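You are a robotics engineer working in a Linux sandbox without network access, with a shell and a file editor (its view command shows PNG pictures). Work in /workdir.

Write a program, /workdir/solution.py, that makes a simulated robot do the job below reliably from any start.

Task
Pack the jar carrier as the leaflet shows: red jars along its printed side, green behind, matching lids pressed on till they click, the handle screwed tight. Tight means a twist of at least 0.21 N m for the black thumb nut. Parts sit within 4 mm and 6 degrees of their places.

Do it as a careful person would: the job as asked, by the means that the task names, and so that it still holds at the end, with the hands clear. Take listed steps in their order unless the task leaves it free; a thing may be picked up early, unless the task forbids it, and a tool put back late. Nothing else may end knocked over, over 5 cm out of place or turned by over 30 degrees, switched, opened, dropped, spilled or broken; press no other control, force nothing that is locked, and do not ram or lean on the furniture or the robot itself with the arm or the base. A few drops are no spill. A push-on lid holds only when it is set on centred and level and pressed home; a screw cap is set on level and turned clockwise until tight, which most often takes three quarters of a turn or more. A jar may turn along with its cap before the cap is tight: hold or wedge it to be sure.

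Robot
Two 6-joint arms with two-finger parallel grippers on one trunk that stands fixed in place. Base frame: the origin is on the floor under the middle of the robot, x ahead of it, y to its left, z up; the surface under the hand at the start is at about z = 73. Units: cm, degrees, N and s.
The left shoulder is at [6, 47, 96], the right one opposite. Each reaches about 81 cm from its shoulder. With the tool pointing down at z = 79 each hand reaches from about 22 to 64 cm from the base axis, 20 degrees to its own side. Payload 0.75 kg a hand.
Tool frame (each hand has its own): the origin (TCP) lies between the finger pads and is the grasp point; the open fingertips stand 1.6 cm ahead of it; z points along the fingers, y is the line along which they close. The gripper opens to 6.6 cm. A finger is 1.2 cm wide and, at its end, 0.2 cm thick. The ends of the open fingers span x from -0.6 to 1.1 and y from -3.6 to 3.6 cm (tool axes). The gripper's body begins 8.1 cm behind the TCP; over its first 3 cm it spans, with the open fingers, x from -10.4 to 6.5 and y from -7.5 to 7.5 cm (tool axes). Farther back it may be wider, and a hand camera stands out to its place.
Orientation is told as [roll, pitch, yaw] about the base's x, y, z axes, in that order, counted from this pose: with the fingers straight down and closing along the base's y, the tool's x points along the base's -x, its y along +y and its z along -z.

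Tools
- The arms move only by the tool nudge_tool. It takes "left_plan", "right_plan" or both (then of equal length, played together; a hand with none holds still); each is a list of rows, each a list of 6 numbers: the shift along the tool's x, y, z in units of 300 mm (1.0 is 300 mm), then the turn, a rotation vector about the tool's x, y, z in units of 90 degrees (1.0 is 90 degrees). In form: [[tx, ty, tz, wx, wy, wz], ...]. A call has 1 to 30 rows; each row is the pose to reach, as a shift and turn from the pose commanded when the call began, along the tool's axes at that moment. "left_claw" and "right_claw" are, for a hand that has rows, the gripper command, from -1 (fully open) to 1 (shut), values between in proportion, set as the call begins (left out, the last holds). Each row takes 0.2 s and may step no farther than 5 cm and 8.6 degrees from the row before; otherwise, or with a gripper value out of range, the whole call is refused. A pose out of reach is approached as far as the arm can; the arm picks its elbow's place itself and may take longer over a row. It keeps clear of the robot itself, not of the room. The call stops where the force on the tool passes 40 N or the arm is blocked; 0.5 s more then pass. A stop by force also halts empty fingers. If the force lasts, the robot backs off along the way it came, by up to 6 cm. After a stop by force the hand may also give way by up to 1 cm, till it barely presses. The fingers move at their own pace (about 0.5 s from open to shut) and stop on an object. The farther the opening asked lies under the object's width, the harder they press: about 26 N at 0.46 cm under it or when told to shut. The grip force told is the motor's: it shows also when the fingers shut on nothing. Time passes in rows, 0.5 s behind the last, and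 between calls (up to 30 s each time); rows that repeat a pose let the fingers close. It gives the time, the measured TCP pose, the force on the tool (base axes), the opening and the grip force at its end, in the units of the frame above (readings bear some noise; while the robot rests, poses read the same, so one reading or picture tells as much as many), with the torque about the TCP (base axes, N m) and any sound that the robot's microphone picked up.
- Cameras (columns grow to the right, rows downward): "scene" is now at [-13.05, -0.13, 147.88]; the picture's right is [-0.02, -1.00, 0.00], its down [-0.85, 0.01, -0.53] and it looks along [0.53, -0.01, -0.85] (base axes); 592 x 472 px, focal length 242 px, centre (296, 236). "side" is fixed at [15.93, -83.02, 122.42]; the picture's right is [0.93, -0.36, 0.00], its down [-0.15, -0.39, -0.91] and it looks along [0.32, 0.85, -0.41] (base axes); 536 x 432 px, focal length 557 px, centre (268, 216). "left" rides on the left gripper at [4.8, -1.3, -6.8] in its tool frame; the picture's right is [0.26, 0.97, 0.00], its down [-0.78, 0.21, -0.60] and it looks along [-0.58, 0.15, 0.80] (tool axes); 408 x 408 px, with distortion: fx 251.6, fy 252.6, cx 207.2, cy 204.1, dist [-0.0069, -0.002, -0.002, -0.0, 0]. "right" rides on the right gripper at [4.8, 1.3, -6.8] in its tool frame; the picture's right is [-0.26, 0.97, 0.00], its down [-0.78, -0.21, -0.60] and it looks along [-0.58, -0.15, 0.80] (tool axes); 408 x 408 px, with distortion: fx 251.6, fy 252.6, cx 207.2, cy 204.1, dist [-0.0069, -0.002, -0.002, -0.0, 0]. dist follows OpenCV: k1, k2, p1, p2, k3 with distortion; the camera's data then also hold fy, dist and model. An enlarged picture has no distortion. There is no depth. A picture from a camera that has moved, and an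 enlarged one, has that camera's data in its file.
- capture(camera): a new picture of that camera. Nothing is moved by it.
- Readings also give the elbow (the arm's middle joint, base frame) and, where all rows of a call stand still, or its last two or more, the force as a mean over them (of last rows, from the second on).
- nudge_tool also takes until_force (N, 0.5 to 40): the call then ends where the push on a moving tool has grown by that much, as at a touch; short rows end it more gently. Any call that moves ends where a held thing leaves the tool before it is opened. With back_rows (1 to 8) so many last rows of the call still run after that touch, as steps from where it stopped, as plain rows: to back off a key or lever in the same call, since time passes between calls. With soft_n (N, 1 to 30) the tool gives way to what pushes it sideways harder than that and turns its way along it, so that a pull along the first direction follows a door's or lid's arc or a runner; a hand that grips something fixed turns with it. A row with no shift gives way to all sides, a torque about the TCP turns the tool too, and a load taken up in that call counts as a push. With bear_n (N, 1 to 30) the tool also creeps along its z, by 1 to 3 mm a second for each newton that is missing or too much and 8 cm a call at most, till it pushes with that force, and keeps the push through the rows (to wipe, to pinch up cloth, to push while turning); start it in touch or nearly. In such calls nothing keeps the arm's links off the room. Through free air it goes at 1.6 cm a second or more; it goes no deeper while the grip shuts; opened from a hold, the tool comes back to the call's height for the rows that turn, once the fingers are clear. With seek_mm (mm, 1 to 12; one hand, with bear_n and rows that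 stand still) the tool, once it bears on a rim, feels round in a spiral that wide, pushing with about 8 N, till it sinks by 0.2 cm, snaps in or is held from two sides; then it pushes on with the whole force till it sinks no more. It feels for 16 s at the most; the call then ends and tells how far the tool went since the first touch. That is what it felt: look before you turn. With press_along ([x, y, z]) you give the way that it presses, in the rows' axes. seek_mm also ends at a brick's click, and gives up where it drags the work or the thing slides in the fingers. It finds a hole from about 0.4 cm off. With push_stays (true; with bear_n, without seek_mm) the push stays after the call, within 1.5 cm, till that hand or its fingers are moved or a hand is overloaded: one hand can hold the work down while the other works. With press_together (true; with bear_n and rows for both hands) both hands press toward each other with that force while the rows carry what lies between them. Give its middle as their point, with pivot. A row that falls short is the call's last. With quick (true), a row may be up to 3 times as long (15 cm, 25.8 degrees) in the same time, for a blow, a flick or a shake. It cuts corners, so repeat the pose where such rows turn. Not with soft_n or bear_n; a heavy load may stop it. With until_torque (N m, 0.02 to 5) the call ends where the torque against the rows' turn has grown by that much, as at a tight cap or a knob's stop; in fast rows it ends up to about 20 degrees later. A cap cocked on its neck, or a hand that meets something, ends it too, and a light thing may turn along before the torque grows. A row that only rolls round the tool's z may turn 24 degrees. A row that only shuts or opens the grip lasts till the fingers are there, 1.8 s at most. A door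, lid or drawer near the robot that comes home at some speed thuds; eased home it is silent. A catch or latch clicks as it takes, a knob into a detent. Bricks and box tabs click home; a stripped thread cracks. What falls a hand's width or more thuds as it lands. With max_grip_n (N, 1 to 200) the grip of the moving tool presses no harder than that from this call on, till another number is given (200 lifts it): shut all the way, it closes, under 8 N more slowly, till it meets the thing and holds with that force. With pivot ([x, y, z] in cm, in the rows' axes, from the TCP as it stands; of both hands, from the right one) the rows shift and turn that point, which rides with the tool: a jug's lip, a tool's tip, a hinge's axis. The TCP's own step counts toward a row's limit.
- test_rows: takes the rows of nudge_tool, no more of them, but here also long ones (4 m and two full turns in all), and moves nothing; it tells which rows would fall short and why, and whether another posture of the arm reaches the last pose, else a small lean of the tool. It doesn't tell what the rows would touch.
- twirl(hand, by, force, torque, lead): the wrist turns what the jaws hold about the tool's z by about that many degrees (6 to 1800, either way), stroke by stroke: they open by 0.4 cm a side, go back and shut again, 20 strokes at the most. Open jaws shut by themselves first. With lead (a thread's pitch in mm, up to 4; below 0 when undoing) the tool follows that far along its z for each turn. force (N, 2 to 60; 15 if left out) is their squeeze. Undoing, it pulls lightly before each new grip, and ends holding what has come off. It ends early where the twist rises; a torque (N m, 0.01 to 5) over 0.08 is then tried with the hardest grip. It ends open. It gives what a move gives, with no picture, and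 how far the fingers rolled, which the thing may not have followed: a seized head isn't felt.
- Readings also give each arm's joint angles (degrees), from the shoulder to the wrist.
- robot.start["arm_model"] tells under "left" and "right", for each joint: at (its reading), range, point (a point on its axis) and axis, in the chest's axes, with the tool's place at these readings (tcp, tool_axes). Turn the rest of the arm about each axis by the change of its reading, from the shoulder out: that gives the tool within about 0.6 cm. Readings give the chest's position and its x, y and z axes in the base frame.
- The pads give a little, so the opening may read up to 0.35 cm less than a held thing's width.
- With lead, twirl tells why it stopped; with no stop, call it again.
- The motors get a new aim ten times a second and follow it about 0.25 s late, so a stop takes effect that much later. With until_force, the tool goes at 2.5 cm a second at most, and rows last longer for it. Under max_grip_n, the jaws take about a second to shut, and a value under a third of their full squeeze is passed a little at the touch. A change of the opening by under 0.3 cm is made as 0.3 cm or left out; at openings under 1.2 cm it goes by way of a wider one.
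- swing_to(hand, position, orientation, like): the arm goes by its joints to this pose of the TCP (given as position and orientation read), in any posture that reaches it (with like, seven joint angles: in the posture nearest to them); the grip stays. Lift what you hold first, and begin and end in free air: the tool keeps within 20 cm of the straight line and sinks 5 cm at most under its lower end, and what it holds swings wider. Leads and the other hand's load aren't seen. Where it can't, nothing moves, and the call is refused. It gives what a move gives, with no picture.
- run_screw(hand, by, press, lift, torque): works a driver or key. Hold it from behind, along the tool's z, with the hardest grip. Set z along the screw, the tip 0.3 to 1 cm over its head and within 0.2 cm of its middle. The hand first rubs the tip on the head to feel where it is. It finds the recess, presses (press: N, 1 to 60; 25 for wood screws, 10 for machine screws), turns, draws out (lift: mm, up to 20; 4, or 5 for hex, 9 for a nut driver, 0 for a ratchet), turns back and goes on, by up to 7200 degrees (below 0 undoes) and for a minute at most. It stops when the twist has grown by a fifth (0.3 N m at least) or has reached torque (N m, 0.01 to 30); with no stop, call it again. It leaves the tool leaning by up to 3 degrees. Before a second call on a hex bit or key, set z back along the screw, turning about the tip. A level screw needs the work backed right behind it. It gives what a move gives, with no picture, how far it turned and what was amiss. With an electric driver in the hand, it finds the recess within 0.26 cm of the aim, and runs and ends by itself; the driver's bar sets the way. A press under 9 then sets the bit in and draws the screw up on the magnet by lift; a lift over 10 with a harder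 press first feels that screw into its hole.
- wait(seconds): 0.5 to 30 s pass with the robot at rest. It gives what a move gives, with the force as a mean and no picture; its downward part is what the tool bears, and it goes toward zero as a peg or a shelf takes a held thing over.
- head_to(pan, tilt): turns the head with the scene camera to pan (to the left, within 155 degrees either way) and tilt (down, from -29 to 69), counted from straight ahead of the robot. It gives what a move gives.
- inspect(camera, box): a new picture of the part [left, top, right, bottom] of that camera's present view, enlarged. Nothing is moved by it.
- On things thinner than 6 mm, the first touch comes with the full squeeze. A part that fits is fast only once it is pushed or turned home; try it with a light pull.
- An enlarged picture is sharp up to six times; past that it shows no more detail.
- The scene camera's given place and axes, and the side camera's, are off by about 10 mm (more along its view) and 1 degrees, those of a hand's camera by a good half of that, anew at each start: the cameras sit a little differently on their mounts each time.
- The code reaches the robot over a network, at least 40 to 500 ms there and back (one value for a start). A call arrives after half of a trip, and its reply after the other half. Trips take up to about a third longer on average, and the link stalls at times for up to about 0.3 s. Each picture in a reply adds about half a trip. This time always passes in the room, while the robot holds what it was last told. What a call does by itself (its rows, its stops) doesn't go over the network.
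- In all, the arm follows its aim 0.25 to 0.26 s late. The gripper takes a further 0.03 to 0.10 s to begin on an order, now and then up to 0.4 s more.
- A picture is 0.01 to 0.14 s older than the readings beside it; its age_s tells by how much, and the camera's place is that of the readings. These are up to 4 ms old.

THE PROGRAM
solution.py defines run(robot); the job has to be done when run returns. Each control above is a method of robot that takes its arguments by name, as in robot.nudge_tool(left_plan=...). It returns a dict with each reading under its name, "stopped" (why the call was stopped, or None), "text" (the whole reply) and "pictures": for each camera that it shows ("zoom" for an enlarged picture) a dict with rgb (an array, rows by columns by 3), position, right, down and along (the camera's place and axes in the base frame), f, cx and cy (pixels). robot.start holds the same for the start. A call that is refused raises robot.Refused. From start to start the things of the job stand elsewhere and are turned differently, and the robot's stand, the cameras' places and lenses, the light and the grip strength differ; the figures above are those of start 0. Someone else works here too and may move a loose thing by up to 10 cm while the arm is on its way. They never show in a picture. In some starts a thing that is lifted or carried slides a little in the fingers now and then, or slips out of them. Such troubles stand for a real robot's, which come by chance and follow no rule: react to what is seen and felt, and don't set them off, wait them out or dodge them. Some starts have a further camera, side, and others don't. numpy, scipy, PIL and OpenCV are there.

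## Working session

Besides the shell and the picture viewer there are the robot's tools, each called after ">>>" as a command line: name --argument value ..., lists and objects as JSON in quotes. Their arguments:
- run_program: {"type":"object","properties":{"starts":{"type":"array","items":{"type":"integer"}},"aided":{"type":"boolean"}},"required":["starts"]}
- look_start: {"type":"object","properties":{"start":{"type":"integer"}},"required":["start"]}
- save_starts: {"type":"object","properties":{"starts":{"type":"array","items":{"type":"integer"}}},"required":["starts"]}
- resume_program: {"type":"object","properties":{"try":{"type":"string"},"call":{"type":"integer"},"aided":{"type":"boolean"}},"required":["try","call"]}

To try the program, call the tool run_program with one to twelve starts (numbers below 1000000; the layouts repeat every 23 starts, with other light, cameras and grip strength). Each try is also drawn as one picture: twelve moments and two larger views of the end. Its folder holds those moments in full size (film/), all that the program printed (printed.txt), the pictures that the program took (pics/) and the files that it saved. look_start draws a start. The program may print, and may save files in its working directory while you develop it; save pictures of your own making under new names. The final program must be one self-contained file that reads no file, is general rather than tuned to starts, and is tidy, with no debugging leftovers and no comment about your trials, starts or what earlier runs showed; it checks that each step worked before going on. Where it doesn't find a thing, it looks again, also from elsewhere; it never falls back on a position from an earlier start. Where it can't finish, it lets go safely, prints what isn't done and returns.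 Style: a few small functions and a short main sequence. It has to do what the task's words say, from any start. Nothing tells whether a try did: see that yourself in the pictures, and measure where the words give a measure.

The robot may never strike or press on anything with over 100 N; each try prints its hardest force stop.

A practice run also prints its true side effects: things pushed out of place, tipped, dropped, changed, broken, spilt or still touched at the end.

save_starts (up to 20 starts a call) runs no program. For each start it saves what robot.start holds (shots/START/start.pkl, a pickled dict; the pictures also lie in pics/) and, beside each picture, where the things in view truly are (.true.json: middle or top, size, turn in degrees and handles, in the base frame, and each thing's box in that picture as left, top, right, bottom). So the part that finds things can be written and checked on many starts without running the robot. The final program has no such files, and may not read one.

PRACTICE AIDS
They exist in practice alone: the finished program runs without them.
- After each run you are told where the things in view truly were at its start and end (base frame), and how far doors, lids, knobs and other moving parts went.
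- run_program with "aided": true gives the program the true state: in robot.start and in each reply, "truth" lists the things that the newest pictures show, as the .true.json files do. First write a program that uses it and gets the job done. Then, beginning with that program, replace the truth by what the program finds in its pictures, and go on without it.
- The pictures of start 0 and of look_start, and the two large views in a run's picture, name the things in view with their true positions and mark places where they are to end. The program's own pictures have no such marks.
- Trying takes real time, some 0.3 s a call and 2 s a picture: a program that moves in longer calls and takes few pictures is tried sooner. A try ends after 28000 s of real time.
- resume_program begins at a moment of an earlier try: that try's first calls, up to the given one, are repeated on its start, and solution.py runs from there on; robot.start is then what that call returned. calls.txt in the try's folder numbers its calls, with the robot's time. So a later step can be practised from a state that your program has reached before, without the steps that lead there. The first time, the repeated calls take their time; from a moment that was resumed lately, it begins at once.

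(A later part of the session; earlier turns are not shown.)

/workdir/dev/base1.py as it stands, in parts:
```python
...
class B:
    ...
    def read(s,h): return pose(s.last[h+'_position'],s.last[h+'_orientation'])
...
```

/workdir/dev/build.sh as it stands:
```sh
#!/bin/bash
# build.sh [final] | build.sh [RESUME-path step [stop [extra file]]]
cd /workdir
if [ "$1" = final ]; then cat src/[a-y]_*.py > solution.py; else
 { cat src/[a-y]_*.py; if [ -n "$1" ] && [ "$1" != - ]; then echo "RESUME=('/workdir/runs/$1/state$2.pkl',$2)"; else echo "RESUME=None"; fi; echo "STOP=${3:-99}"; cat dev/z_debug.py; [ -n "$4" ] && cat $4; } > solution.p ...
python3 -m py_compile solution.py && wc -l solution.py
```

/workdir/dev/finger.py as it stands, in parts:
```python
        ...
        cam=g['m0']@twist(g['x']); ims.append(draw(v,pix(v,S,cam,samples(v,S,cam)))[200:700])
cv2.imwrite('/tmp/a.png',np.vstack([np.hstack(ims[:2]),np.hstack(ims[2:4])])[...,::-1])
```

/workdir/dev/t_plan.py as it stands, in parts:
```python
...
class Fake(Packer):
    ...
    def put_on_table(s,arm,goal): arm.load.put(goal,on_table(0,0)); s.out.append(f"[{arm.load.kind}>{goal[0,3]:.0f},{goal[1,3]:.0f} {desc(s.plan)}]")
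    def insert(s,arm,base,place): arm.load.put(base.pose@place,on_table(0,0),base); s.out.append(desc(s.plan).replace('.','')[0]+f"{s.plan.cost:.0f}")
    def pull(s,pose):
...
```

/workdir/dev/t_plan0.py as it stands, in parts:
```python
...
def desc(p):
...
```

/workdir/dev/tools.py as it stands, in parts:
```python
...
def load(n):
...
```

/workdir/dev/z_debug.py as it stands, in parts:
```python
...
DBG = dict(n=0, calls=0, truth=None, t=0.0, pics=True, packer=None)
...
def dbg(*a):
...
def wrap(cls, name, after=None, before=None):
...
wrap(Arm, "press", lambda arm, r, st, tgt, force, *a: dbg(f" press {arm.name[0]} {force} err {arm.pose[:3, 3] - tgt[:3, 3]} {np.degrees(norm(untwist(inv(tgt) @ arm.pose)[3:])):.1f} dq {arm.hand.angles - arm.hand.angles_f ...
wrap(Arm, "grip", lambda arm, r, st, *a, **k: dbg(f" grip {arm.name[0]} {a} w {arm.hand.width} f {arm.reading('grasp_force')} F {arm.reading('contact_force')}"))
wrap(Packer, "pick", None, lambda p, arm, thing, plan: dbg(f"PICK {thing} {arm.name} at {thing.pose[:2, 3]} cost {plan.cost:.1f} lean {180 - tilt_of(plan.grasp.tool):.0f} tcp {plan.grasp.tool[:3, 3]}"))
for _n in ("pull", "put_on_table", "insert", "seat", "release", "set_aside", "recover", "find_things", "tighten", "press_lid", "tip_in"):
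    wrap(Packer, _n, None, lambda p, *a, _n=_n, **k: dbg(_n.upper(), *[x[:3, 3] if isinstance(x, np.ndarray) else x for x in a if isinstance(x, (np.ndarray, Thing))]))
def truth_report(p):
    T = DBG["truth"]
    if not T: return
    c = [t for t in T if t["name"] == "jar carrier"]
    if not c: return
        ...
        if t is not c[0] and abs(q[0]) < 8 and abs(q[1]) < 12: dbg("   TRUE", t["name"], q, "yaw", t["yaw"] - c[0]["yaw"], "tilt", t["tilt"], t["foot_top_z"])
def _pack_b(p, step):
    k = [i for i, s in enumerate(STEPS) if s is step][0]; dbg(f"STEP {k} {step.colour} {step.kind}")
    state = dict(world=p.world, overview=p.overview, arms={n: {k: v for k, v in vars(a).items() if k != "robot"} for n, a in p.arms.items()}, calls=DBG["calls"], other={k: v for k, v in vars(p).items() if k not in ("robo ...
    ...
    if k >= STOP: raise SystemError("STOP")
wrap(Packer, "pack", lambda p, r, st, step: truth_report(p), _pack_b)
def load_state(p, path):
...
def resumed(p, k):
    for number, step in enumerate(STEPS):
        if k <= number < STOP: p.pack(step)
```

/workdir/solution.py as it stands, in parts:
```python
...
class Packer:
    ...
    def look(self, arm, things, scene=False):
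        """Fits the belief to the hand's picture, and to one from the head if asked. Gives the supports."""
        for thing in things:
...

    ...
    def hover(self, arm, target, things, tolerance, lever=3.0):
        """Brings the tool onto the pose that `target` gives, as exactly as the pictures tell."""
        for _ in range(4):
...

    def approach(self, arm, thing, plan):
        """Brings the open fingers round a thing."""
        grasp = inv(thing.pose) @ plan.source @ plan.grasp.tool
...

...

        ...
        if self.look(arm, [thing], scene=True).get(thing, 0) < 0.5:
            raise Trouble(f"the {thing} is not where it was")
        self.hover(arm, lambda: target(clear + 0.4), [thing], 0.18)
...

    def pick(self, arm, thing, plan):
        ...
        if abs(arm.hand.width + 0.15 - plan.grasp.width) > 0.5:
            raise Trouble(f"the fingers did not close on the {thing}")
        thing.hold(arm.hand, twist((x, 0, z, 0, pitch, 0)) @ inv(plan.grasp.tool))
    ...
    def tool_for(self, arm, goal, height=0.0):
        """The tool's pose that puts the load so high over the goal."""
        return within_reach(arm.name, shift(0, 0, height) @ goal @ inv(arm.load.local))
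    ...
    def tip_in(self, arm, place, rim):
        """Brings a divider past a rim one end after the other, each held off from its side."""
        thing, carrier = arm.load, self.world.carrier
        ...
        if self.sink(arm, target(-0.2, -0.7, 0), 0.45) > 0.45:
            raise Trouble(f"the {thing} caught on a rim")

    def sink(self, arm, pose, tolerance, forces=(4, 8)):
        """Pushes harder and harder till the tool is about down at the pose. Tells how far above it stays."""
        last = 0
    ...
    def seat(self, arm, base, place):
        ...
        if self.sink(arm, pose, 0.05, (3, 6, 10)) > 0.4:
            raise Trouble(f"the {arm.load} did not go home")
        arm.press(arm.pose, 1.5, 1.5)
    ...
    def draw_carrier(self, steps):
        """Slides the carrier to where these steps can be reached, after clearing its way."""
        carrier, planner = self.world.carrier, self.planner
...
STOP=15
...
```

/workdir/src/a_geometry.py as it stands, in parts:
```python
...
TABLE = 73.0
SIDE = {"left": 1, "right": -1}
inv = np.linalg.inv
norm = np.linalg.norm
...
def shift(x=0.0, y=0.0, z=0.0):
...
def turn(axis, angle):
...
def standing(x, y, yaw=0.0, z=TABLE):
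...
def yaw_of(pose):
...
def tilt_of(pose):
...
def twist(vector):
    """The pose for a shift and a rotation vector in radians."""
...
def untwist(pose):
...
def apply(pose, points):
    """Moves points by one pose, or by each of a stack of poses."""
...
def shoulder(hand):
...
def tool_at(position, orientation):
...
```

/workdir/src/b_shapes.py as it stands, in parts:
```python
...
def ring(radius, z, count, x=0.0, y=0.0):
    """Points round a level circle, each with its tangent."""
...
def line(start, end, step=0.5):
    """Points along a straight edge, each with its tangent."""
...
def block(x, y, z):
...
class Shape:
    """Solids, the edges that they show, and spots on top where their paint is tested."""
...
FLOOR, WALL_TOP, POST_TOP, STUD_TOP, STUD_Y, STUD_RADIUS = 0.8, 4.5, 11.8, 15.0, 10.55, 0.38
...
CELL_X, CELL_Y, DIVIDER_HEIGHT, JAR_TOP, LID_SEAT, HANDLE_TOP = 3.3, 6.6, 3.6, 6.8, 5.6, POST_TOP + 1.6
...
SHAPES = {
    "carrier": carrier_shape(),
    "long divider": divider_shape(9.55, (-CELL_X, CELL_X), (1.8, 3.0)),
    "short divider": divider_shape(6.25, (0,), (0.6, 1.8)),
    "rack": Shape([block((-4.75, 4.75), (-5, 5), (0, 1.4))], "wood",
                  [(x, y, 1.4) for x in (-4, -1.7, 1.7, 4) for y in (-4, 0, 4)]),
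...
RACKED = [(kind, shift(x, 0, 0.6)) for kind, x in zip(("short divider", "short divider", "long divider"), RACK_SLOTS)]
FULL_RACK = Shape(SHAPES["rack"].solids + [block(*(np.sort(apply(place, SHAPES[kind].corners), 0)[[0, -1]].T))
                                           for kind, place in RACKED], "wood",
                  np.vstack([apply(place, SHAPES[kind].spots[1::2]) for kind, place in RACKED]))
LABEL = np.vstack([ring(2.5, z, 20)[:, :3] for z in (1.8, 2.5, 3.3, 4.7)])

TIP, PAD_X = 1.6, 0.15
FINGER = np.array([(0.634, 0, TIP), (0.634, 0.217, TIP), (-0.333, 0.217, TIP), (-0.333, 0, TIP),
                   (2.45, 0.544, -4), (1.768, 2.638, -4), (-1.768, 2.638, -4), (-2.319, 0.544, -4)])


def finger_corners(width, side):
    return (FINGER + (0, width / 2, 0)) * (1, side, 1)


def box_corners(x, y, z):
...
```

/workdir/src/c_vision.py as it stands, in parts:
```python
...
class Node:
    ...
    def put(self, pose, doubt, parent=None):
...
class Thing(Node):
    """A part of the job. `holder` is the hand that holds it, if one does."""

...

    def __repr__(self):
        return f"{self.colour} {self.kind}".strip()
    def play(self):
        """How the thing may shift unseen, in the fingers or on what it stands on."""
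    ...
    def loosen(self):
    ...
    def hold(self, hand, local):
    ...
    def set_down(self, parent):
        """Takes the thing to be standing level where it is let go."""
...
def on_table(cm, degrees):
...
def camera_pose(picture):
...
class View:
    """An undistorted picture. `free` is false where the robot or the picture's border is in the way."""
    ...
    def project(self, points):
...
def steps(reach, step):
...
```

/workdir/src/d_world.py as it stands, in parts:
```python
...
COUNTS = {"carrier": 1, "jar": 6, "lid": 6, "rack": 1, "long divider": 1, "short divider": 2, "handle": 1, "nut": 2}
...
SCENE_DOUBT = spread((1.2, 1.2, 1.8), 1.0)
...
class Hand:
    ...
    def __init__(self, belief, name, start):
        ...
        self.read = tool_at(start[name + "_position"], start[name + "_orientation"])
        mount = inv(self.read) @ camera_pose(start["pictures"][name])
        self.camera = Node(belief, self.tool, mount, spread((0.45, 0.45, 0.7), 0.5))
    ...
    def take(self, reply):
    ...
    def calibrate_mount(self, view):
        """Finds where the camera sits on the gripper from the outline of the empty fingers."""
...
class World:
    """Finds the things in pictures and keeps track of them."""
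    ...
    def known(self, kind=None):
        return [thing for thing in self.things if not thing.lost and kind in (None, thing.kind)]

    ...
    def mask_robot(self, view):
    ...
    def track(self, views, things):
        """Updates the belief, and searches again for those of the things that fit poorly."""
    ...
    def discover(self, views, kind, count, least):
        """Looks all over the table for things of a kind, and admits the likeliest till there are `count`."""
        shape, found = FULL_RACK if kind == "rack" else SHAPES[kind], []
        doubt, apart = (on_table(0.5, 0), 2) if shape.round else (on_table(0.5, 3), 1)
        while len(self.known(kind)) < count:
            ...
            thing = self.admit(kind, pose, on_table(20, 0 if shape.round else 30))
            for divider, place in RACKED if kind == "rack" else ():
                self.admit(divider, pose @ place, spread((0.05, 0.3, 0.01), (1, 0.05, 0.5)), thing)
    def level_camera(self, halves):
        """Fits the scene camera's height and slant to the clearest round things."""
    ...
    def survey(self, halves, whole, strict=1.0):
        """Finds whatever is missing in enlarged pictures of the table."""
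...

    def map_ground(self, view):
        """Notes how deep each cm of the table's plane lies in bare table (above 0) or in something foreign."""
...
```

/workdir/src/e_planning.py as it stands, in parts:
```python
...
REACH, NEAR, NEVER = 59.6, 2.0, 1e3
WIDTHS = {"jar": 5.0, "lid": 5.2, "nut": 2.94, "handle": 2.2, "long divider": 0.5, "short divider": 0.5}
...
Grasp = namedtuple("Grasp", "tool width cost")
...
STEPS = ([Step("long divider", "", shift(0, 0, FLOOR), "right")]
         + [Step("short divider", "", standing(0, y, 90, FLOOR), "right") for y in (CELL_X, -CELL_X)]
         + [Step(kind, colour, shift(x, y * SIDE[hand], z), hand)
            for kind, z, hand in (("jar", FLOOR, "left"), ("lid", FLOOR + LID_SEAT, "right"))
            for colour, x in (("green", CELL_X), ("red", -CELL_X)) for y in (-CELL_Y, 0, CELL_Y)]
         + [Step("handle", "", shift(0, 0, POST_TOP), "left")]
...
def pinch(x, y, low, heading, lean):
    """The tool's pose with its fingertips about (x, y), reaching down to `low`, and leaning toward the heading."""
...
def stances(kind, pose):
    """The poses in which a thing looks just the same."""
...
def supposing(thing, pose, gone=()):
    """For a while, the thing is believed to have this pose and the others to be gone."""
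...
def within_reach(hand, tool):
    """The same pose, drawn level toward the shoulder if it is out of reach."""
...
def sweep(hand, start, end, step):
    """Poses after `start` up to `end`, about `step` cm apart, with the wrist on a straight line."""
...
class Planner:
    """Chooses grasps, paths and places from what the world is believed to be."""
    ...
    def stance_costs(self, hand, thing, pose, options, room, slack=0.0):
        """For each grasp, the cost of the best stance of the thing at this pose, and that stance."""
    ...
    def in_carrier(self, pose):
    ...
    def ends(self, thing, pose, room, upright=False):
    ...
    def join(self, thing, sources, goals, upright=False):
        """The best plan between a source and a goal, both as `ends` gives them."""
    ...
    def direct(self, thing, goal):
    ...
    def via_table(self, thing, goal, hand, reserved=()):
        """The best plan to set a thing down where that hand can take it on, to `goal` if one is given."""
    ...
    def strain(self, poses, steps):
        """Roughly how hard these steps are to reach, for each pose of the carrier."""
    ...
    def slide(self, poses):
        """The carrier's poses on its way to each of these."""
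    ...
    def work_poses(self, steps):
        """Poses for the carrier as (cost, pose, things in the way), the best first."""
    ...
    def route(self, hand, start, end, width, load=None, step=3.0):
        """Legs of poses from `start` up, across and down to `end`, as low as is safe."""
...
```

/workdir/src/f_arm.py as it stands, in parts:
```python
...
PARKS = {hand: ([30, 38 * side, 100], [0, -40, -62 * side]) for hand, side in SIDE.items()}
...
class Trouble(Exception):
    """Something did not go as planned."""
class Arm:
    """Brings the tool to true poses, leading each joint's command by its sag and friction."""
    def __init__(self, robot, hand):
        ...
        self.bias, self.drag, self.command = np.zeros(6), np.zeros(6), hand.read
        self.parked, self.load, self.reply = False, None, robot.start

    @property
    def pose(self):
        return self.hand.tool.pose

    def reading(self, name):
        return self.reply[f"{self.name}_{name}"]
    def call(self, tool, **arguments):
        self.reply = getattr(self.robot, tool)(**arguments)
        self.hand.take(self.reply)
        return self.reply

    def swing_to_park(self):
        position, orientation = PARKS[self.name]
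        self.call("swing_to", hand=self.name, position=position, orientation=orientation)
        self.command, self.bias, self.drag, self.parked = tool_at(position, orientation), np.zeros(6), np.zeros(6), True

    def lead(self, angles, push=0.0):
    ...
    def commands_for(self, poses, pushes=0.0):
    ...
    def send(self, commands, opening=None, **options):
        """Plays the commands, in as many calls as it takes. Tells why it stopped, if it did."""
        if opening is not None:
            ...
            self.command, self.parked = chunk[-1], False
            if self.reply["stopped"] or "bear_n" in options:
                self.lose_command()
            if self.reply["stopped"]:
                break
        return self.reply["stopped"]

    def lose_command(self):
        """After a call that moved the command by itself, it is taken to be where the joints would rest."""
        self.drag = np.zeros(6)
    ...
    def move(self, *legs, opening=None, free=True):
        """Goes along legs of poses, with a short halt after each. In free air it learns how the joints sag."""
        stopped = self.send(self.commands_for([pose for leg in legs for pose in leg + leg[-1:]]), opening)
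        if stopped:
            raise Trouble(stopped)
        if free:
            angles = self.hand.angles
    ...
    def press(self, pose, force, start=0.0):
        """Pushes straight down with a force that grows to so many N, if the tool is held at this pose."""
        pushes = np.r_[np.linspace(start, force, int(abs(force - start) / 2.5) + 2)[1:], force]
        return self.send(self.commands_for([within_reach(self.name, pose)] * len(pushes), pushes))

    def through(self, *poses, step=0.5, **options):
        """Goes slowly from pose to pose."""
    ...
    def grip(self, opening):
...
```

```bash
cd /workdir && python3 - <<'E'
def sub(path, old, new, count=1):
    s=open(path).read(); assert old in s, (path, old); open(path,'w').write(s.replace(old,new,count))
sub('src/c_vision.py','''    def __repr__(self):''','''    @property
    def missing(self):
        return self.lost or isinstance(self.parent, Thing) and self.parent.missing

    def __repr__(self):''')
sub('src/c_vision.py','''    """A part of the job. `holder` is the hand that holds it, if one does."""''','''    """A part of the job. `holder` is the hand that holds it, if one does, and `packed` tells that it went home."""''')
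sub('src/d_world.py','if not thing.lost and kind in (None, thing.kind)]','if not thing.missing and kind in (None, thing.kind)]')
sub('src/b_shapes.py','''FULL_RACK = Shape(SHAPES["rack"].solids + [block(*(np.sort(apply(place, SHAPES[kind].corners), 0)[[0, -1]].T))
                                           for kind, place in RACKED], "wood",
                  np.vstack([apply(place, SHAPES[kind].spots[1::2]) for kind, place in RACKED]))
''','''''')
sub('src/b_shapes.py','''LABEL = np.vstack([ring(2.5, z, 20)[:, :3] for z in (1.8, 2.5, 3.3, 4.7)])
''','''LABEL = np.vstack([ring(2.5, z, 20)[:, :3] for z in (1.8, 2.5, 3.3, 4.7)])


def filled_rack(dividers):
    """The rack as one shape with the (kind, place) pairs that stand in it."""
    blocks = [block(*(np.sort(apply(place, SHAPES[kind].corners), 0)[[0, -1]].T)) for kind, place in dividers]
    spots = [apply(place, SHAPES[kind].spots[1::2]) for kind, place in dividers] or [SHAPES["rack"].spots]
    return Shape(SHAPES["rack"].solids + blocks, "wood", np.vstack(spots))

''')
sub('src/d_world.py','''        shape, found = FULL_RACK if kind == "rack" else SHAPES[kind], []
''','''        first = not any(thing.kind == kind for thing in self.things)
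        racked = [(t.kind, t.local) for t in self.things if getattr(t.parent, "kind", "") == "rack" and not t.lost]
        shape, found = filled_rack(RACKED if first else racked) if kind == "rack" else SHAPES[kind], []
''')
sub('src/d_world.py','for divider, place in RACKED if kind == "rack" else ():','for divider, place in RACKED if kind == "rack" and first else ():')
sub('src/d_world.py','''    def map_ground(self, view):''','''    def review(self, views):
        """Gives up the loose things that these views no longer show where they were."""
        for thing in self.known():
            thing.loosen()
        for thing, support in self.track(views, self.known()).items():
            if support < 0.6 and not thing.packed and thing.parent is None:
                thing.lost = True

    def retrieve(self, views, thing, places):
        """Looks for a lost thing about each (parent, pose), and takes the first where it shows."""
        for parent, pose in places:
            thing.lost, thing.holder = False, None
            thing.put(pose, thing.play(), parent)
            if self.track(views, [thing]).get(thing, 0) > 0.7:
                return
        thing.lost = True

    def lacking(self):
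        return [kind for kind, count in COUNTS.items() if len(self.known(kind)) < count]

    def map_ground(self, view):''')
sub('src/f_arm.py','''        self.parked, self.load, self.reply = False, None, robot.start
''','''        self.parked, self.load, self.reply, self.heard = False, None, robot.start, ""
''')
sub('src/f_arm.py','''        self.hand.take(self.reply)
        return self.reply
''','''        self.hand.take(self.reply)
        self.heard += "".join(line for line in self.reply["text"].splitlines() if line.startswith("heard"))
        return self.reply

    def holds(self, kind):
        """Whether the fingers are as far apart as they are on such a thing."""
        return 0.8 * WIDTHS[kind] < self.hand.width + 0.15 < WIDTHS[kind] + 0.5
''')
sub('src/f_arm.py','''        """Plays the commands, in as many calls as it takes. Tells why it stopped, if it did."""''','''        """Plays the commands, in as many calls as it takes."""''')
sub('src/f_arm.py','''            if self.reply["stopped"] or "bear_n" in options:
                self.lose_command()
            if self.reply["stopped"]:
                break
        return self.reply["stopped"]
''','''            if self.reply["stopped"]:
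                self.lose_command()
                raise Trouble(self.reply["stopped"])
            if self.load and not self.holds(self.load.kind):
                raise Trouble(f"the {self.load} slipped out")
''')
sub('src/f_arm.py','''        stopped = self.send(self.commands_for([pose for leg in legs for pose in leg + leg[-1:]]), opening)
        if stopped:
            raise Trouble(stopped)
''','''        self.send(self.commands_for([pose for leg in legs for pose in leg + leg[-1:]]), opening)
''')
sub('src/f_arm.py','        return self.send(self.commands_for([within_reach','        self.send(self.commands_for([within_reach')
E
cat > src/g_job.py <<'E'

# ---------------------------------------------------------------- the job

HALVES, WHOLE = ((30, 76, -4, 44), (30, 76, -44, 4)), (30, 76, -44, 44)
LOOKOUTS = [(hand, pinch(x, y * side, TABLE + 22, -30 * side, 25)) for x, y in ((56, 22), (50, 6)) for hand, side in SIDE.items()]
ENTRIES = {"long divider": POST_TOP - FLOOR, "short divider": WALL_TOP - FLOOR, "jar": WALL_TOP - FLOOR,
           "lid": 1.2, "handle": STUD_TOP - POST_TOP, "nut": STUD_TOP - HANDLE_TOP}


class Packer:
    def __init__(self, robot):
        self.robot, self.world = robot, World(robot.start)
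        self.planner = Planner(self.world)
        self.arms = {name: Arm(robot, hand) for name, hand in self.world.hands.items()}
        self.homes = {}

    # ---- looking

    def scene_view(self, area):
        corners = box_corners(area[:2], area[2:], (TABLE, TABLE + 9))
        pixels = self.overview.project(corners).clip(0, self.overview.free.shape[::-1])
        box = [int(value) for value in (*pixels.min(0), *pixels.max(0))]
        view = View(self.robot.inspect(camera="scene", box=box)["pictures"]["zoom"], self.world.scene)
        self.world.mask_robot(view)
        return view

    def hand_view(self, arm):
        view = arm.hand.view(self.robot.capture(camera=arm.name)["pictures"][arm.name])
        self.world.mask_robot(view)
        return view

    def table_views(self):
        return [self.scene_view(area) for area in HALVES], self.scene_view(WHOLE)

    def first_look(self):
        self.robot.head_to(pan=0, tilt=48)
        for arm in self.arms.values():
            arm.swing_to_park()
        picture = self.robot.capture(camera="scene")["pictures"]["scene"]
        self.world.scene.put(camera_pose(picture), SCENE_DOUBT)
        self.overview = View(picture, self.world.scene)
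        halves, whole = self.table_views()
        self.world.level_camera(halves)
        self.world.survey(halves, whole)
        for arm in self.arms.values():
            view = arm.hand.view(self.robot.capture(camera=arm.name)["pictures"][arm.name])
            arm.hand.calibrate_mount(view)
            self.world.mask_robot(view)
            self.world.track([view], [])
        self.world.map_ground(whole)

    def look(self, arm, things, scene=False):
        """Fits the belief to the hand's picture, and to one from the head if asked. Gives the supports."""
        for thing in things:
            thing.loosen()
        support = {}
        if scene:
            x, y = arm.pose[:2, 3]
            support = self.world.track([self.scene_view((x - 14, x + 14, y - 17, y + 17))], things)
        for thing, value in self.world.track([self.hand_view(arm)], things).items():
            support[thing] = max(value, support.get(thing, 0))
        return support

    def find_things(self, dropped, step):
        """Checks where everything is, and searches for what is gone, from the head and then from the hands."""
        world = self.world
        halves, whole = self.table_views()
        world.review(halves)
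        world.survey(halves, whole)
        for thing in (thing for thing in dropped if thing.lost):
            world.retrieve(halves, thing, [self.homes[thing], self.seat_of(step)])
        world.map_ground(whole)
        for hand, pose in LOOKOUTS:
            if world.lacking():
                self.travel(self.arms[hand], pose)
                view = self.hand_view(self.arms[hand])
                world.track([view], [])
                world.survey([view], view)

    # ---- moving an arm about

    def travel(self, arm, pose, opening=None):
        other = next(other for other in self.arms.values() if other is not arm)
        self.park(other)
        self.go(arm, pose, opening)

    def go(self, arm, pose, opening=None):
        width = max(arm.hand.width, opening or 0)
        arm.move(*self.planner.route(arm.name, arm.pose, pose, width, arm.load, 2.5 if arm.load else 4.0), opening=opening)

    def park(self, arm):
        if not arm.parked:
            self.go(arm, tool_at(*PARKS[arm.name]))
            arm.parked = True

    def hover(self, arm, target, things, tolerance, lever=3.0, scene=False):
        """Brings the tool onto the pose that `target` gives, as exactly as the pictures tell."""
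        for _ in range(4):
            arm.lower(target())
            self.look(arm, things, scene)
            if arm.miss(target(), lever) < tolerance:
                break

    # ---- taking and letting go

    def approach(self, arm, thing, plan):
        """Brings the open fingers round a thing."""
        grasp = inv(thing.pose) @ plan.source @ plan.grasp.tool
        clear = (WALL_TOP if thing.kind == "carrier" else thing.shape.height) - grasp[2, 3] + TIP
        before = thing.pose

        def target(height):
            return within_reach(arm.name, shift(0, 0, height) @ thing.pose @ grasp)

        self.travel(arm, target(clear + 2.0), min(6.6, plan.grasp.width + 1.4))
        if self.look(arm, [thing], scene=True).get(thing, 0) < 0.55 or norm((thing.pose - before)[:3, 3]) > 1.2:
            raise Trouble(f"the {thing} is not where it was")
        self.hover(arm, lambda: target(clear + 0.4), [thing], 0.18)
        arm.lower(target(0), free=False)
        return grasp

    def pick(self, arm, thing, plan):
        grasp = self.approach(arm, thing, plan)
        x, _, z, _, pitch, _ = untwist(inv(arm.pose) @ thing.pose @ grasp)
        arm.grip(0)
        if not arm.holds(thing.kind):
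            raise Trouble(f"the fingers did not close on the {thing}")
        self.homes[thing] = thing.parent, thing.pose
        thing.hold(arm.hand, twist((x, 0, z, 0, pitch, 0)) @ inv(plan.grasp.tool))
        arm.load = thing

    def withdraw(self, arm, top):
        """Opens the fingers a little and draws them up, to above that height."""
        arm.load = None
        arm.grip(min(6.6, arm.hand.width + 1.0))
        arm.through(shift(0, 0, np.clip(top + TIP + 1.5 - arm.pose[2, 3], 1, 5.5)) @ arm.pose, step=0.8)

    def release(self, arm, parent):
        thing = arm.load
        thing.set_down(parent)
        self.withdraw(arm, thing.pose[2, 3] + thing.shape.height)
        if self.look(arm, [thing], scene=True).get(thing, 1) < 0.5:
            raise Trouble(f"the {thing} did not stay where it was put")

    # ---- putting things down

    def tool_for(self, arm, goal, height=0.0):
        """The tool's pose that puts the load so high over the goal."""
        return within_reach(arm.name, shift(0, 0, height) @ goal @ inv(arm.load.local))

    def stance(self, arm, goal):
        """The goal, turned the way round in which the load is best put there as it is held now."""
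        grasp = Grasp(inv(arm.load.local), arm.hand.width + 0.15, 0)
        (cost,), (pose,) = self.planner.stance_costs(arm.name, arm.load, goal, [grasp], 0.8, slack=0.3)
        if cost >= NEVER:
            raise Trouble(f"the {arm.load} can't be put down as it is held")
        return pose

    def sink(self, arm, pose, tolerance, forces=(4, 8)):
        """Pushes harder and harder till the tool is about down at the pose. Tells how far above it stays."""
        last = 0
        for force in forces:
            if arm.pose[2, 3] - pose[2, 3] < tolerance:
                break
            arm.press(pose, force, last)
            last = force
        return arm.pose[2, 3] - pose[2, 3]

    def put_on_table(self, arm, goal):
        self.travel(arm, self.tool_for(arm, self.stance(arm, goal), 2.0))
        self.look(arm, [arm.load], scene=True)
        pose = self.tool_for(arm, self.stance(arm, goal))
        arm.lower(pose, free=False)
        self.sink(arm, pose, 0.05, (3,))
        self.release(arm, None)

    def bring(self, arm, base, place):
        """Holds the load over its place on the base. Gives that place, turned as the load is to go in."""
        thing = arm.load
        for _ in range(3):
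            held, goal = thing.local, self.stance(arm, base.pose @ place)
            turned = inv(base.pose) @ goal
            self.travel(arm, self.tool_for(arm, goal, ENTRIES[thing.kind] + 2.5))
            if self.look(arm, [thing, base], scene=True).get(base, 1) < 0.5:
                raise Trouble(f"the {base} is not where it was")
            if norm(untwist(inv(held) @ thing.local) * (1, 1, 1, 8, 8, 0)) < 0.5:
                break
        return turned

    def tip_in(self, arm, place, rim):
        """Brings a divider past a rim one end after the other, each held off from its side."""
        thing, carrier = arm.load, self.world.carrier
        slant = np.degrees(0.62 / thing.shape.radius)

        def target(along, height, angle):
            return self.tool_for(arm, carrier.pose @ place @ shift(0, along, rim + height) @ turn("x", angle))

        self.hover(arm, lambda: target(0.15, 1.15, slant), [thing, carrier], 0.18, 6.0)
        arm.through(target(0.2, 0, slant), target(-0.2, -0.1, slant), target(-0.2, -0.7, 0), step=0.3, free=False)
        if self.sink(arm, target(-0.2, -0.7, 0), 0.45) > 0.45:
            raise Trouble(f"the {thing} caught on a rim")

    def seat(self, arm, base, place):
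        pose = self.tool_for(arm, base.pose @ place)
        arm.through(pose, step=0.4, free=False)
        if self.sink(arm, pose, 0.05, (3, 6, 10)) > 0.4:
            raise Trouble(f"the {arm.load} did not go home")
        arm.press(arm.pose, 1.5, 1.5)

    def centre(self, arm, place, jar=None):
        """Shifts the load where it stands till it is at its place. A lid takes its jar along."""
        thing, carrier = arm.load, self.world.carrier
        for _ in range(3):
            if jar:
                jar.put(standing(*thing.pose[:2, 3], 0, jar.pose[2, 3]), jar.play(), carrier)
            self.look(arm, [thing])
            goal = min(stances(thing.kind, carrier.pose @ place), key=lambda pose: norm(pose - thing.pose))
            if arm.miss(self.tool_for(arm, goal), 0 if thing.shape.round else 5) < 0.18:
                break
            arm.through(self.tool_for(arm, goal, 0.3), self.tool_for(arm, goal), step=0.2, free=False)

    def fit_divider(self, arm, base, place):
        for rim in (POST_TOP, WALL_TOP) if arm.load.kind == "long divider" else (WALL_TOP,):
            self.tip_in(arm, place, rim - FLOOR)
        self.seat(arm, base, place)

    def fit_jar(self, arm, base, place):
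        self.hover(arm, lambda: self.tool_for(arm, base.pose @ place, ENTRIES["jar"] + 0.5), [arm.load, base], 0.2)
        self.seat(arm, base, place)

    def fit_lid(self, arm, jar, place):
        self.hover(arm, lambda: self.tool_for(arm, jar.pose @ place, ENTRIES["lid"] + 0.5), [arm.load, jar], 0.15)
        pose, last, arm.heard = self.tool_for(arm, jar.pose @ place), 0, ""
        arm.through(shift(0, 0, 0.6) @ pose, step=0.3, free=False)
        for force in (5, 16, 21, 26, 32):
            arm.press(pose, force, last)
            last = force
            if arm.heard:
                break
        arm.press(arm.pose, 1.0, last)
        if not arm.heard:
            raise Trouble(f"the {arm.load} did not click")

    def insert(self, arm, step):
        """Fits the load at the step's place, with a fresh start if it catches."""
        thing, base = arm.load, self.seat_of(step)[0]
        fit = getattr(self, "fit_" + thing.kind.split()[-1])
        for attempts_left in (2, 1, 0):
            place = self.bring(arm, base, shift(0, 0, LID_SEAT) if thing.kind == "lid" else step.place)
            try:
                return fit(arm, base, place)
            except Trouble as trouble:
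                if not attempts_left or not arm.holds(thing.kind):
                    raise
                print(f"Trying again: {trouble}")

    # ---- making room and reach

    def set_aside(self, thing, goal, hand, reserved=()):
        plan = self.planner.via_table(thing, goal, hand, reserved)
        if plan.cost >= NEVER:
            raise Trouble(f"there is no room for the {thing}")
        self.pick(self.arms[plan.hand], thing, plan)
        self.put_on_table(self.arms[plan.hand], plan.goal)

    def draw_carrier(self, steps):
        """Slides the carrier to where these steps can be reached, after clearing its way."""
        carrier, planner = self.world.carrier, self.planner
        now = planner.strain(carrier.pose[None], steps)[0]
        for cost, pose, blockers in itertools.islice(planner.work_poses(steps), 12):
            if cost > now - 2:
                return False
            with supposing(carrier, carrier.pose, blockers):
                plan = planner.direct(carrier, pose)
            with supposing(carrier, pose, blockers):
                ready = steps[0].kind not in dict(RACKED) or any(
                    planner.direct(thing, pose @ steps[0].place).cost < NEVER for thing in self.loose(steps[0]))
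            if plan.cost < NEVER and ready:
                break
        else:
            return False
        reserved = [(carrier.shape, way) for way in planner.slide([pose])[0]]
        for thing in blockers:
            usual = {"jar": "left", "lid": "right"}.get(thing.kind) or self.nut_hand(thing)
            self.set_aside(thing, None, usual, reserved)
        self.pull(pose)
        return True

    def pull(self, pose):
        carrier = self.world.carrier
        plan = self.planner.direct(carrier, pose)
        arm = self.arms[plan.hand]
        self.approach(arm, carrier, plan)
        arm.grip(0)
        grasp = inv(carrier.pose) @ arm.pose
        arm.move(sweep(arm.name, arm.pose, pose @ grasp, 0.5), free=False)
        moved = arm.pose @ inv(grasp)
        carrier.put(standing(*moved[:2, 3], yaw_of(moved)), on_table(0.5, 2))
        self.withdraw(arm, arm.pose[2, 3] + 1)
        if self.look(arm, [carrier], scene=True).get(carrier, 0) < 0.5:
            raise Trouble("the carrier did not follow")

    def nut_hand(self, nut):
        other = next((thing for thing in self.world.known("nut") if thing is not nut), nut)
        return "left" if nut.pose[1, 3] > other.pose[1, 3] else "right"

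    # ---- the steps

    def occupant(self, kind, place):
        """The thing of a kind that is at a place in the carrier, if one is."""
        goal = self.world.carrier.pose @ place
        return next((thing for thing in self.world.known(kind) if norm((thing.pose - goal)[:3, 3]) < 2.2), None)

    def seat_of(self, step):
        """What a step's thing rests on, and its pose there."""
        jar = step.kind == "lid" and self.occupant("jar", shift(0, 0, -LID_SEAT) @ step.place)
        return (jar, jar.pose @ shift(0, 0, LID_SEAT)) if jar else (self.world.carrier, self.world.carrier.pose @ step.place)

    def loose(self, step):
        things = [t for t in self.world.known(step.kind) if t.colour == step.colour and not t.packed]
        return [thing for thing in things if self.planner.in_carrier(thing.pose)] or things

    def fault(self, step):
        """How far the step's thing is from its place, as a share of what is allowed."""
        thing = self.occupant(step.kind, step.place)
        if thing is None or not thing.packed:
            return np.inf
        offset = inv(self.world.carrier.pose @ step.place) @ thing.pose
        yaw = 0 if thing.shape.round else (yaw_of(offset) + 90) % 180 - 90
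        return max(norm(offset[:3, 3]) / 0.4, np.hypot(tilt_of(offset), yaw) / 6)

    def fetch(self, step):
        """Picks up a thing for the step, by way of a spot on the table if no one grasp serves both ends."""
        goal = self.world.carrier.pose @ step.place
        for _ in range(3):
            if not self.loose(step):
                break
            plan, thing = min(((self.planner.direct(thing, goal), thing) for thing in self.loose(step)),
                              key=lambda pair: pair[0].cost)
            if plan.cost < 16:
                self.pick(self.arms[plan.hand], thing, plan)
                return self.arms[plan.hand]
            thing = min(self.loose(step), key=lambda thing: norm(thing.pose[:3, 3] - shoulder(step.hand)))
            self.set_aside(thing, goal, step.hand)
        raise Trouble(f"no {step.colour} {step.kind} can be brought to its place")

    def pack(self, step):
        """Brings a thing to the step's place, or shifts the one that is there."""
        thing, base = self.occupant(step.kind, step.place), self.seat_of(step)[0]
        if thing and thing.packed:
            plan = self.planner.direct(thing, thing.pose)
            if plan.cost >= NEVER:
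                raise Trouble(f"the {thing} sits badly and is out of reach")
            arm = self.arms[plan.hand]
            self.pick(arm, thing, plan)
        else:
            arm = self.fetch(step)
            self.insert(arm, step)
            arm.load.packed = True
        if step.kind in ("short divider", "jar", "lid"):
            self.centre(arm, step.place, base if step.kind == "lid" else None)
        self.release(arm, base)

    def put_back(self, arm):
        """Puts a thing that could not be packed back where it was taken."""
        parent, pose = self.homes[arm.load]
        if parent is None:
            return self.put_on_table(arm, pose)
        self.seat(arm, parent, self.bring(arm, parent, inv(parent.pose) @ pose))
        self.release(arm, parent)

    def clear_hands(self):
        """Empties both hands and parks them. Gives the things that have slipped out."""
        dropped = []
        for arm in self.arms.values():
            if arm.load and arm.holds(arm.load.kind) and not arm.load.packed:
                with contextlib.suppress(Trouble):
                    self.put_back(arm)
            if arm.load:
                dropped.append(arm.load)
                arm.load.lost, arm.load.holder = True, None
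            if arm.load or arm.reading("grasp_force") > 3:
                self.withdraw(arm, arm.pose[2, 3])
            self.park(arm)
        return dropped

    def achieve(self, number):
        """Works at a step till the pictures show it done."""
        step = STEPS[number]
        for attempt in range(6):
            try:
                if number in (0, 3) or attempt:
                    self.draw_carrier(STEPS[number:])
                self.pack(step)
                if self.fault(step) < 0.75:
                    return
                raise Trouble(f"the {step.colour} {step.kind} is off its place")
            except Trouble as trouble:
                print(f"Looking again: {trouble}")
                self.find_things(self.clear_hands(), step)
                if self.fault(step) < 0.85:
                    return
        raise Trouble(f"the {step.colour} {step.kind} could not be packed")


def run(robot):
    packer = Packer(robot)
    packer.first_look()
    for number in range(len(STEPS)):
        packer.achieve(number)
E
python3 - <<'E'
def sub(path, old, new, count=1):
    s=open(path).read(); assert old in s, (path, old); open(path,'w').write(s.replace(old,new,count))
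p='/workdir/dev/z_debug.py'
sub(p,'''for _n in ("pull", "put_on_table", "insert", "seat", "release", "set_aside", "recover", "find_things", "tighten", "press_lid", "tip_in"):''','''for _n in ("pull", "put_on_table", "bring", "seat", "release", "set_aside", "clear_hands", "find_things", "put_back", "fit_lid", "fit_handle", "fit_nut", "tip_in", "centre"):''')
sub(p,'''def _pack_b(p, step):
    k = [i for i, s in enumerate(STEPS) if s is step][0]; dbg(f"STEP {k} {step.colour} {step.kind}")''','''def _pack_b(p, k):
    step = STEPS[k]; dbg(f"STEP {k} {step.colour} {step.kind}")''')
sub(p,'''wrap(Packer, "pack", lambda p, r, st, step: truth_report(p), _pack_b)''','''wrap(Packer, "achieve", lambda p, r, st, k: (truth_report(p), dbg("   FAULTS", np.array([p.fault(s) for s in STEPS[:k + 1]]))), _pack_b)
_print = print
def print(*a):
    dbg("PRINT", *a); _print(*[str(x)[:90] for x in a])
wrap(World, "survey", lambda w, r, st, *a, **k: dbg("SURVEY lacking", w.lacking()))''')
sub(p,'''    for number, step in enumerate(STEPS):
        if k <= number < STOP: p.pack(step)''','''    for number in range(k, len(STEPS)): p.achieve(number)''')
sub(p,'''    T = DBG["truth"]
    if not T: return''','''    T = DBG["truth"]
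    if not T: return
    T = [t for t in T if "centre" in t]''')
p='/workdir/dev/t_plan.py'
s=open(p).read()
s=s.replace('''    def insert(s,arm,base,place): arm.load.put(base.pose@place,on_table(0,0),base); s.out.append(desc(s.plan).replace('.','')[0]+f"{s.plan.cost:.0f}")''','''    def insert(s,arm,step): arm.load.put(s.plan.goal,on_table(0,0),s.seat_of(step)[0]); s.out.append(desc(s.plan).replace('.','')[0]+f"{s.plan.cost:.0f}")
    def centre(s,*a): pass
    def release(s,*a): pass''')
open(p,'w').write(s)
E
dev/build.sh - 0 15; cat dev/t_plan0.py | head -12; dev/par.sh dev/t_hand.py | cut -c1-200 | head -4; time dev/par.sh dev/t_plan.py
```

```text
1879 solution.py
exec(open('dev/tools.py').read())
def world(n):
    L,w0,V=load(n); w=pickle.load(open(f'/tmp/wh{n}.pkl','rb'))
    for t in w.things: t.shape=SHAPES[t.kind]
    e=[e for e in L['log'] if e['tag']=='all'][0]
    for h in w.hands.values(): h.take(e['read'])
    v=View(e['pic'],w.scene); w.mask_robot(v); w.map_ground(v); return w
def desc(p):
    if p.cost>=NEVER: return '--'
    t=p.grasp.tool; return f"{p.hand[0]}{p.cost:.1f}/{180-tilt_of(t):.0f}"
PL=[('long divider',shift(0,0,FLOOR))]+[('short divider',standing(0,y,90,FLOOR)) for y in(3.3,-3.3)]+[('jar',shift(x,y,FLOOR)) for x in(3.3,-3.3) for y in(-6.6,0,6.6)]+[('lid',shift(x,y,FLOOR+LID_SEAT)) for x in(3.3,-3.3) for y in(6.6,0,-6.6)]+[('handle',shift(0,0,POST_TOP))]+[('nut',shift(0,y,HANDLE_TOP)) for y in(10.55,-10.55)]
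if __name__=='__main__':
0 l 1:.87/.68/16 .87/.79/6 .93/.81/15 r 1:.90/.61/18 .96/.90/7 .94/.85/13 [ .5  .1  .4 -1.2 -.1 -2.8][-.4  .1  .2  .4  1.2  2.4]off [-.2 -.1] rot -.1 worst .08 lid col 0 6.9
1 l 1:.83/.62/19 .82/.76/6 .91/.66/12 r 1:.90/.38/18 .98/.96/6 .88/.76/13 [ 2.   .  -.2 -6.3  .1 -.4][ .  -.   .3 -2.2  .1  1.3]off [ .1 -.6] rot -.1 worst .09 jar col 0 6.5
2 l 1:.81/.62/18 .88/.84/5 .87/.57/14 r 1:.90/.67/19 .96/.87/7 .87/.76/12 [-.6  .2 -.   3.   1.1  2.6][ .8 -.1  .1 -1.5 -.2 -4.2]off [-.1  .3] rot .4 worst .08 jar col 0 7.2
3 l 1:.86/.67/15 .91/.88/4 .85/.48/16 r 1:.91/.73/17 .96/.80/7 .86/.78/10 [ 1.4 -.   .1 -3.  -1.9  .4][-.7  .1  .   1.6 -2.5 -3.6]off [.9 .1] rot .1 worst .10 jar col 0 6.9
0 [lid>60,-29 r0.9/0] [nut>36,-33 r0.0/0] [nut>36,27 l1.4/8] <C 54,-1,-0>43,-1,-0 r3.1/0> r4 r5 r5 l4 l3 [jar>47,25 l4.7/8] l4 l3 l3 l4 r4 r2 r6 r2 r2 r3 l6 l1 r1 21 s
1 [nut>59,27 l0.9/0] [nut>33,-4 r0.0/0] <C 57,3,-1>43,0,15 l3.6/8> r5 r5 r5 l4 l3 l7 l3 l3 l5 r4 r3 r9 r2 r2 r3 l6 l1 r5 16 s
2 [jar>43,26 l0.1/0] [nut>34,6 l0.3/8] [nut>34,-17 r0.1/0] <C 55,0,-6>43,-1,-6 r3.3/8> r4 r6 r5 l4 l3 l4 l3 l3 l4 r3 r2 r6 r2 r2 r3 l6 l6 r1 17 s
3 [jar>53,20 l0.2/0] [nut>33,21 l3.0/0] [nut>48,-23 r0.5/0] <C 57,-6,-3>43,-4,-3 r3.3/8> r4 r5 r6 l5 l4 [jar>36,15 l15.9/38] r10 l5 l4 l4 r3 r2 r5 r2 r2 r3 l7 l2 r1 18 s
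4 [jar>38,26 l0.4/0] <C 49,-0,6>43,0,18 l3.0/8> r5 r5 r5 l4 l3 l6 l3 l3 l7 r4 r4 r9 r2 r2 r3 l6 l2 [nut>53,-22 r2.9/21] r1 15 s
5 [lid>59,-12 r2.5/21] [nut>40,-28 r1.6/21] [nut>40,35 l0.5/0] <C 59,8,-1>47,4,-5 l3.1/0> r8 FAIL there is no room for the short divider 6 s
6 [jar>42,17 l0.0/0] [nut>37,-18 r0.0/0] [nut>36,29 l1.3/0] <C 53,-1,-7>43,-1,-3 r2.9/0> r4 r6 r5 l4 l3 l4 l3 l3 l4 r4 r4 r9 r2 r2 r2 l6 l1 r2 17 s
7 [nut>35,-32 r0.0/0] [nut>37,28 l1.9/0] <C 57,-3,1>43,-1,-3 r3.3/8> r5 r5 r5 l4 l3 l4 l3 l3 l4 r4 r3 r5 r2 r2 r3 l6 l1 r1 14 s
8 [nut>44,21 l2.5/0] [nut>37,-20 r0.3/0] <C 53,-5,-2>43,-3,-2 r2.5/0> r4 r5 r5 l5 l3 [jar>37,16 l16.4/43] r12 l3 l3 l5 r3 r3 r5 r2 r1 r2 l7 l1 r2 17 s
9 [nut>48,-24 r0.1/0] <C 52,5,0>43,2,4 l2.4/0> r5 r6 r4 l4 l3 l3 l3 l3 l4 r4 r3 [lid>61,-28 r7.3/38] r3 r2 r2 r4 l6 l1 r1 14 s
10 [jar>42,17 l0.0/0] <C 54,-2,-2>43,-1,-2 r3.1/15> r4 r5 r5 l4 l3 l4 l3 l3 l4 r4 r3 r7 r2 r2 r3 l6 l2 [nut>55,-20 r2.4/21] r1 17 s
11 [jar>36,36 l0.0/0] [lid>57,-19 r1.6/8] <C 57,9,-2>43,8,-6 l2.7/0> r7 l7 r6 <C 43,8,-6>43,5,-6 l2.5/0> l3 l3 l5 l2 l3 l3 r6 r3 r9 r4 r3 r3 l5 l1 r1 15 s
12 [nut>59,-26 r0.5/8] [nut>36,18 l0.5/0] <C 52,4,3>43,1,3 l2.5/0> r5 r5 r4 l4 l3 l4 l3 l3 l4 r4 r4 r11 r2 r2 r2 l6 l1 r1 14 s
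13 [jar>44,34 l0.0/0] <C 52,11,-0>43,8,-8 l2.4/0> r8 l7 r6 <C 43,8,-8>43,5,-8 l2.5/0> l3 l3 l5 l2 l3 l4 r6 r5 [lid>36,-27 r8.9/33] r3 r4 r3 r3 l6 l1 [nut>35,-19 l9.9/43] r1 18 s
14 [nut>34,8 r1.4/15] [nut>34,-22 r0.0/0] <C 58,-1,-5>43,-1,-5 r3.6/21> r4 r5 r5 l4 l3 l6 l3 l3 l5 r4 r3 r9 r2 r2 r3 l6 l5 r1 15 s
15 l8 l4 l5 [jar>35,25 l0.0/0] [nut>36,-20 r1.6/27] [nut>34,17 l0.1/0] <C 56,8,1>43,12,-15 l3.1/8> l3 l2 l3 l2 l3 l4 FAIL there is no room for the green lid 15 s
16 [nut>37,26 l3.2/0] [nut>48,-34 r1.2/0] <C 51,-1,9>43,0,17 r4.4/0> r5 r7 r5 l4 l3 l4 l4 l3 l7 r4 r2 r9 r3 r2 r2 l6 l1 r1 15 s
17 [nut>60,-34 r2.0/0] [nut>59,25 l1.8/0] <C 53,-2,4>43,-2,4 r3.2/8> r4 r5 r5 l5 l3 [jar>50,24 l7.6/33] l4 l4 l3 l5 r4 r3 r8 r3 r2 r3 l6 l1 r1 16 s
18 [nut>38,16 l1.2/8] [nut>37,-18 r0.1/0] <C 57,0,4>43,-1,0 l3.6/21> r4 r5 r4 l4 l3 [jar>44,24 l4.8/15] l4 l3 l3 l4 r4 r3 r7 r2 r2 r3 l6 l2 r2 17 s
19 [jar>39,19 l0.9/0] [nut>35,26 l1.4/8] [nut>48,-22 r0.0/0] <C 53,-1,4>43,-1,-0 r3.2/0> r5 r6 r5 l5 l3 l4 l3 l3 l4 r4 r2 r9 r2 r2 r3 l6 l1 r1 17 s
real	2m41.197s
user	5m6.691s
sys	0m6.146s
```

```bash
cd /workdir && cat > /tmp/t.py <<'E'
src=open('dev/t_plan0.py').read(); exec(src[:src.index("if __name__")])
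ims=[]
for n in (0,3,5,11,15,17):
    L,w0,V=load(n); w=pickle.load(open(f'/tmp/wh{n}.pkl','rb'))
    pic=L['start']['pictures']['scene']
    e=[e for e in L['log'] if e['tag']=='all'][0]; v=View(e['pic'],w.scene); im=v.rgb.copy()
    for x in (30,33):
        for p in v.project(np.array([(x,y,TABLE) for y in range(-44,45,2)],float)): cv2.circle(im,tuple(np.round(p).astype(int).tolist()),1,(0,255,255),-1)
    ims.append(im[100:420])
cv2.imwrite('/tmp/a.png',np.vstack([np.hstack(ims[:2]),np.hstack(ims[2:4]),np.hstack(ims[4:])])[...,::-1])
print([round(world(n).front,1) for n in range(20)])
E
python3 /tmp/t.py
```

```text
[np.float64(34.3), np.float64(31.5), np.float64(31.7), np.float64(31.3), np.float64(31.1), np.float64(37.9), np.float64(33.9), np.float64(32.7), np.float64(34.4), np.float64(31.1), np.float64(30.9), np.float64(33.2), np.float64(32.6), np.float64(32.9), np.float64(31.8), np.float64(32.0), np.float64(30.8), np.float64(31.2), np.float64(34.4), np.float64(31.8)]
```

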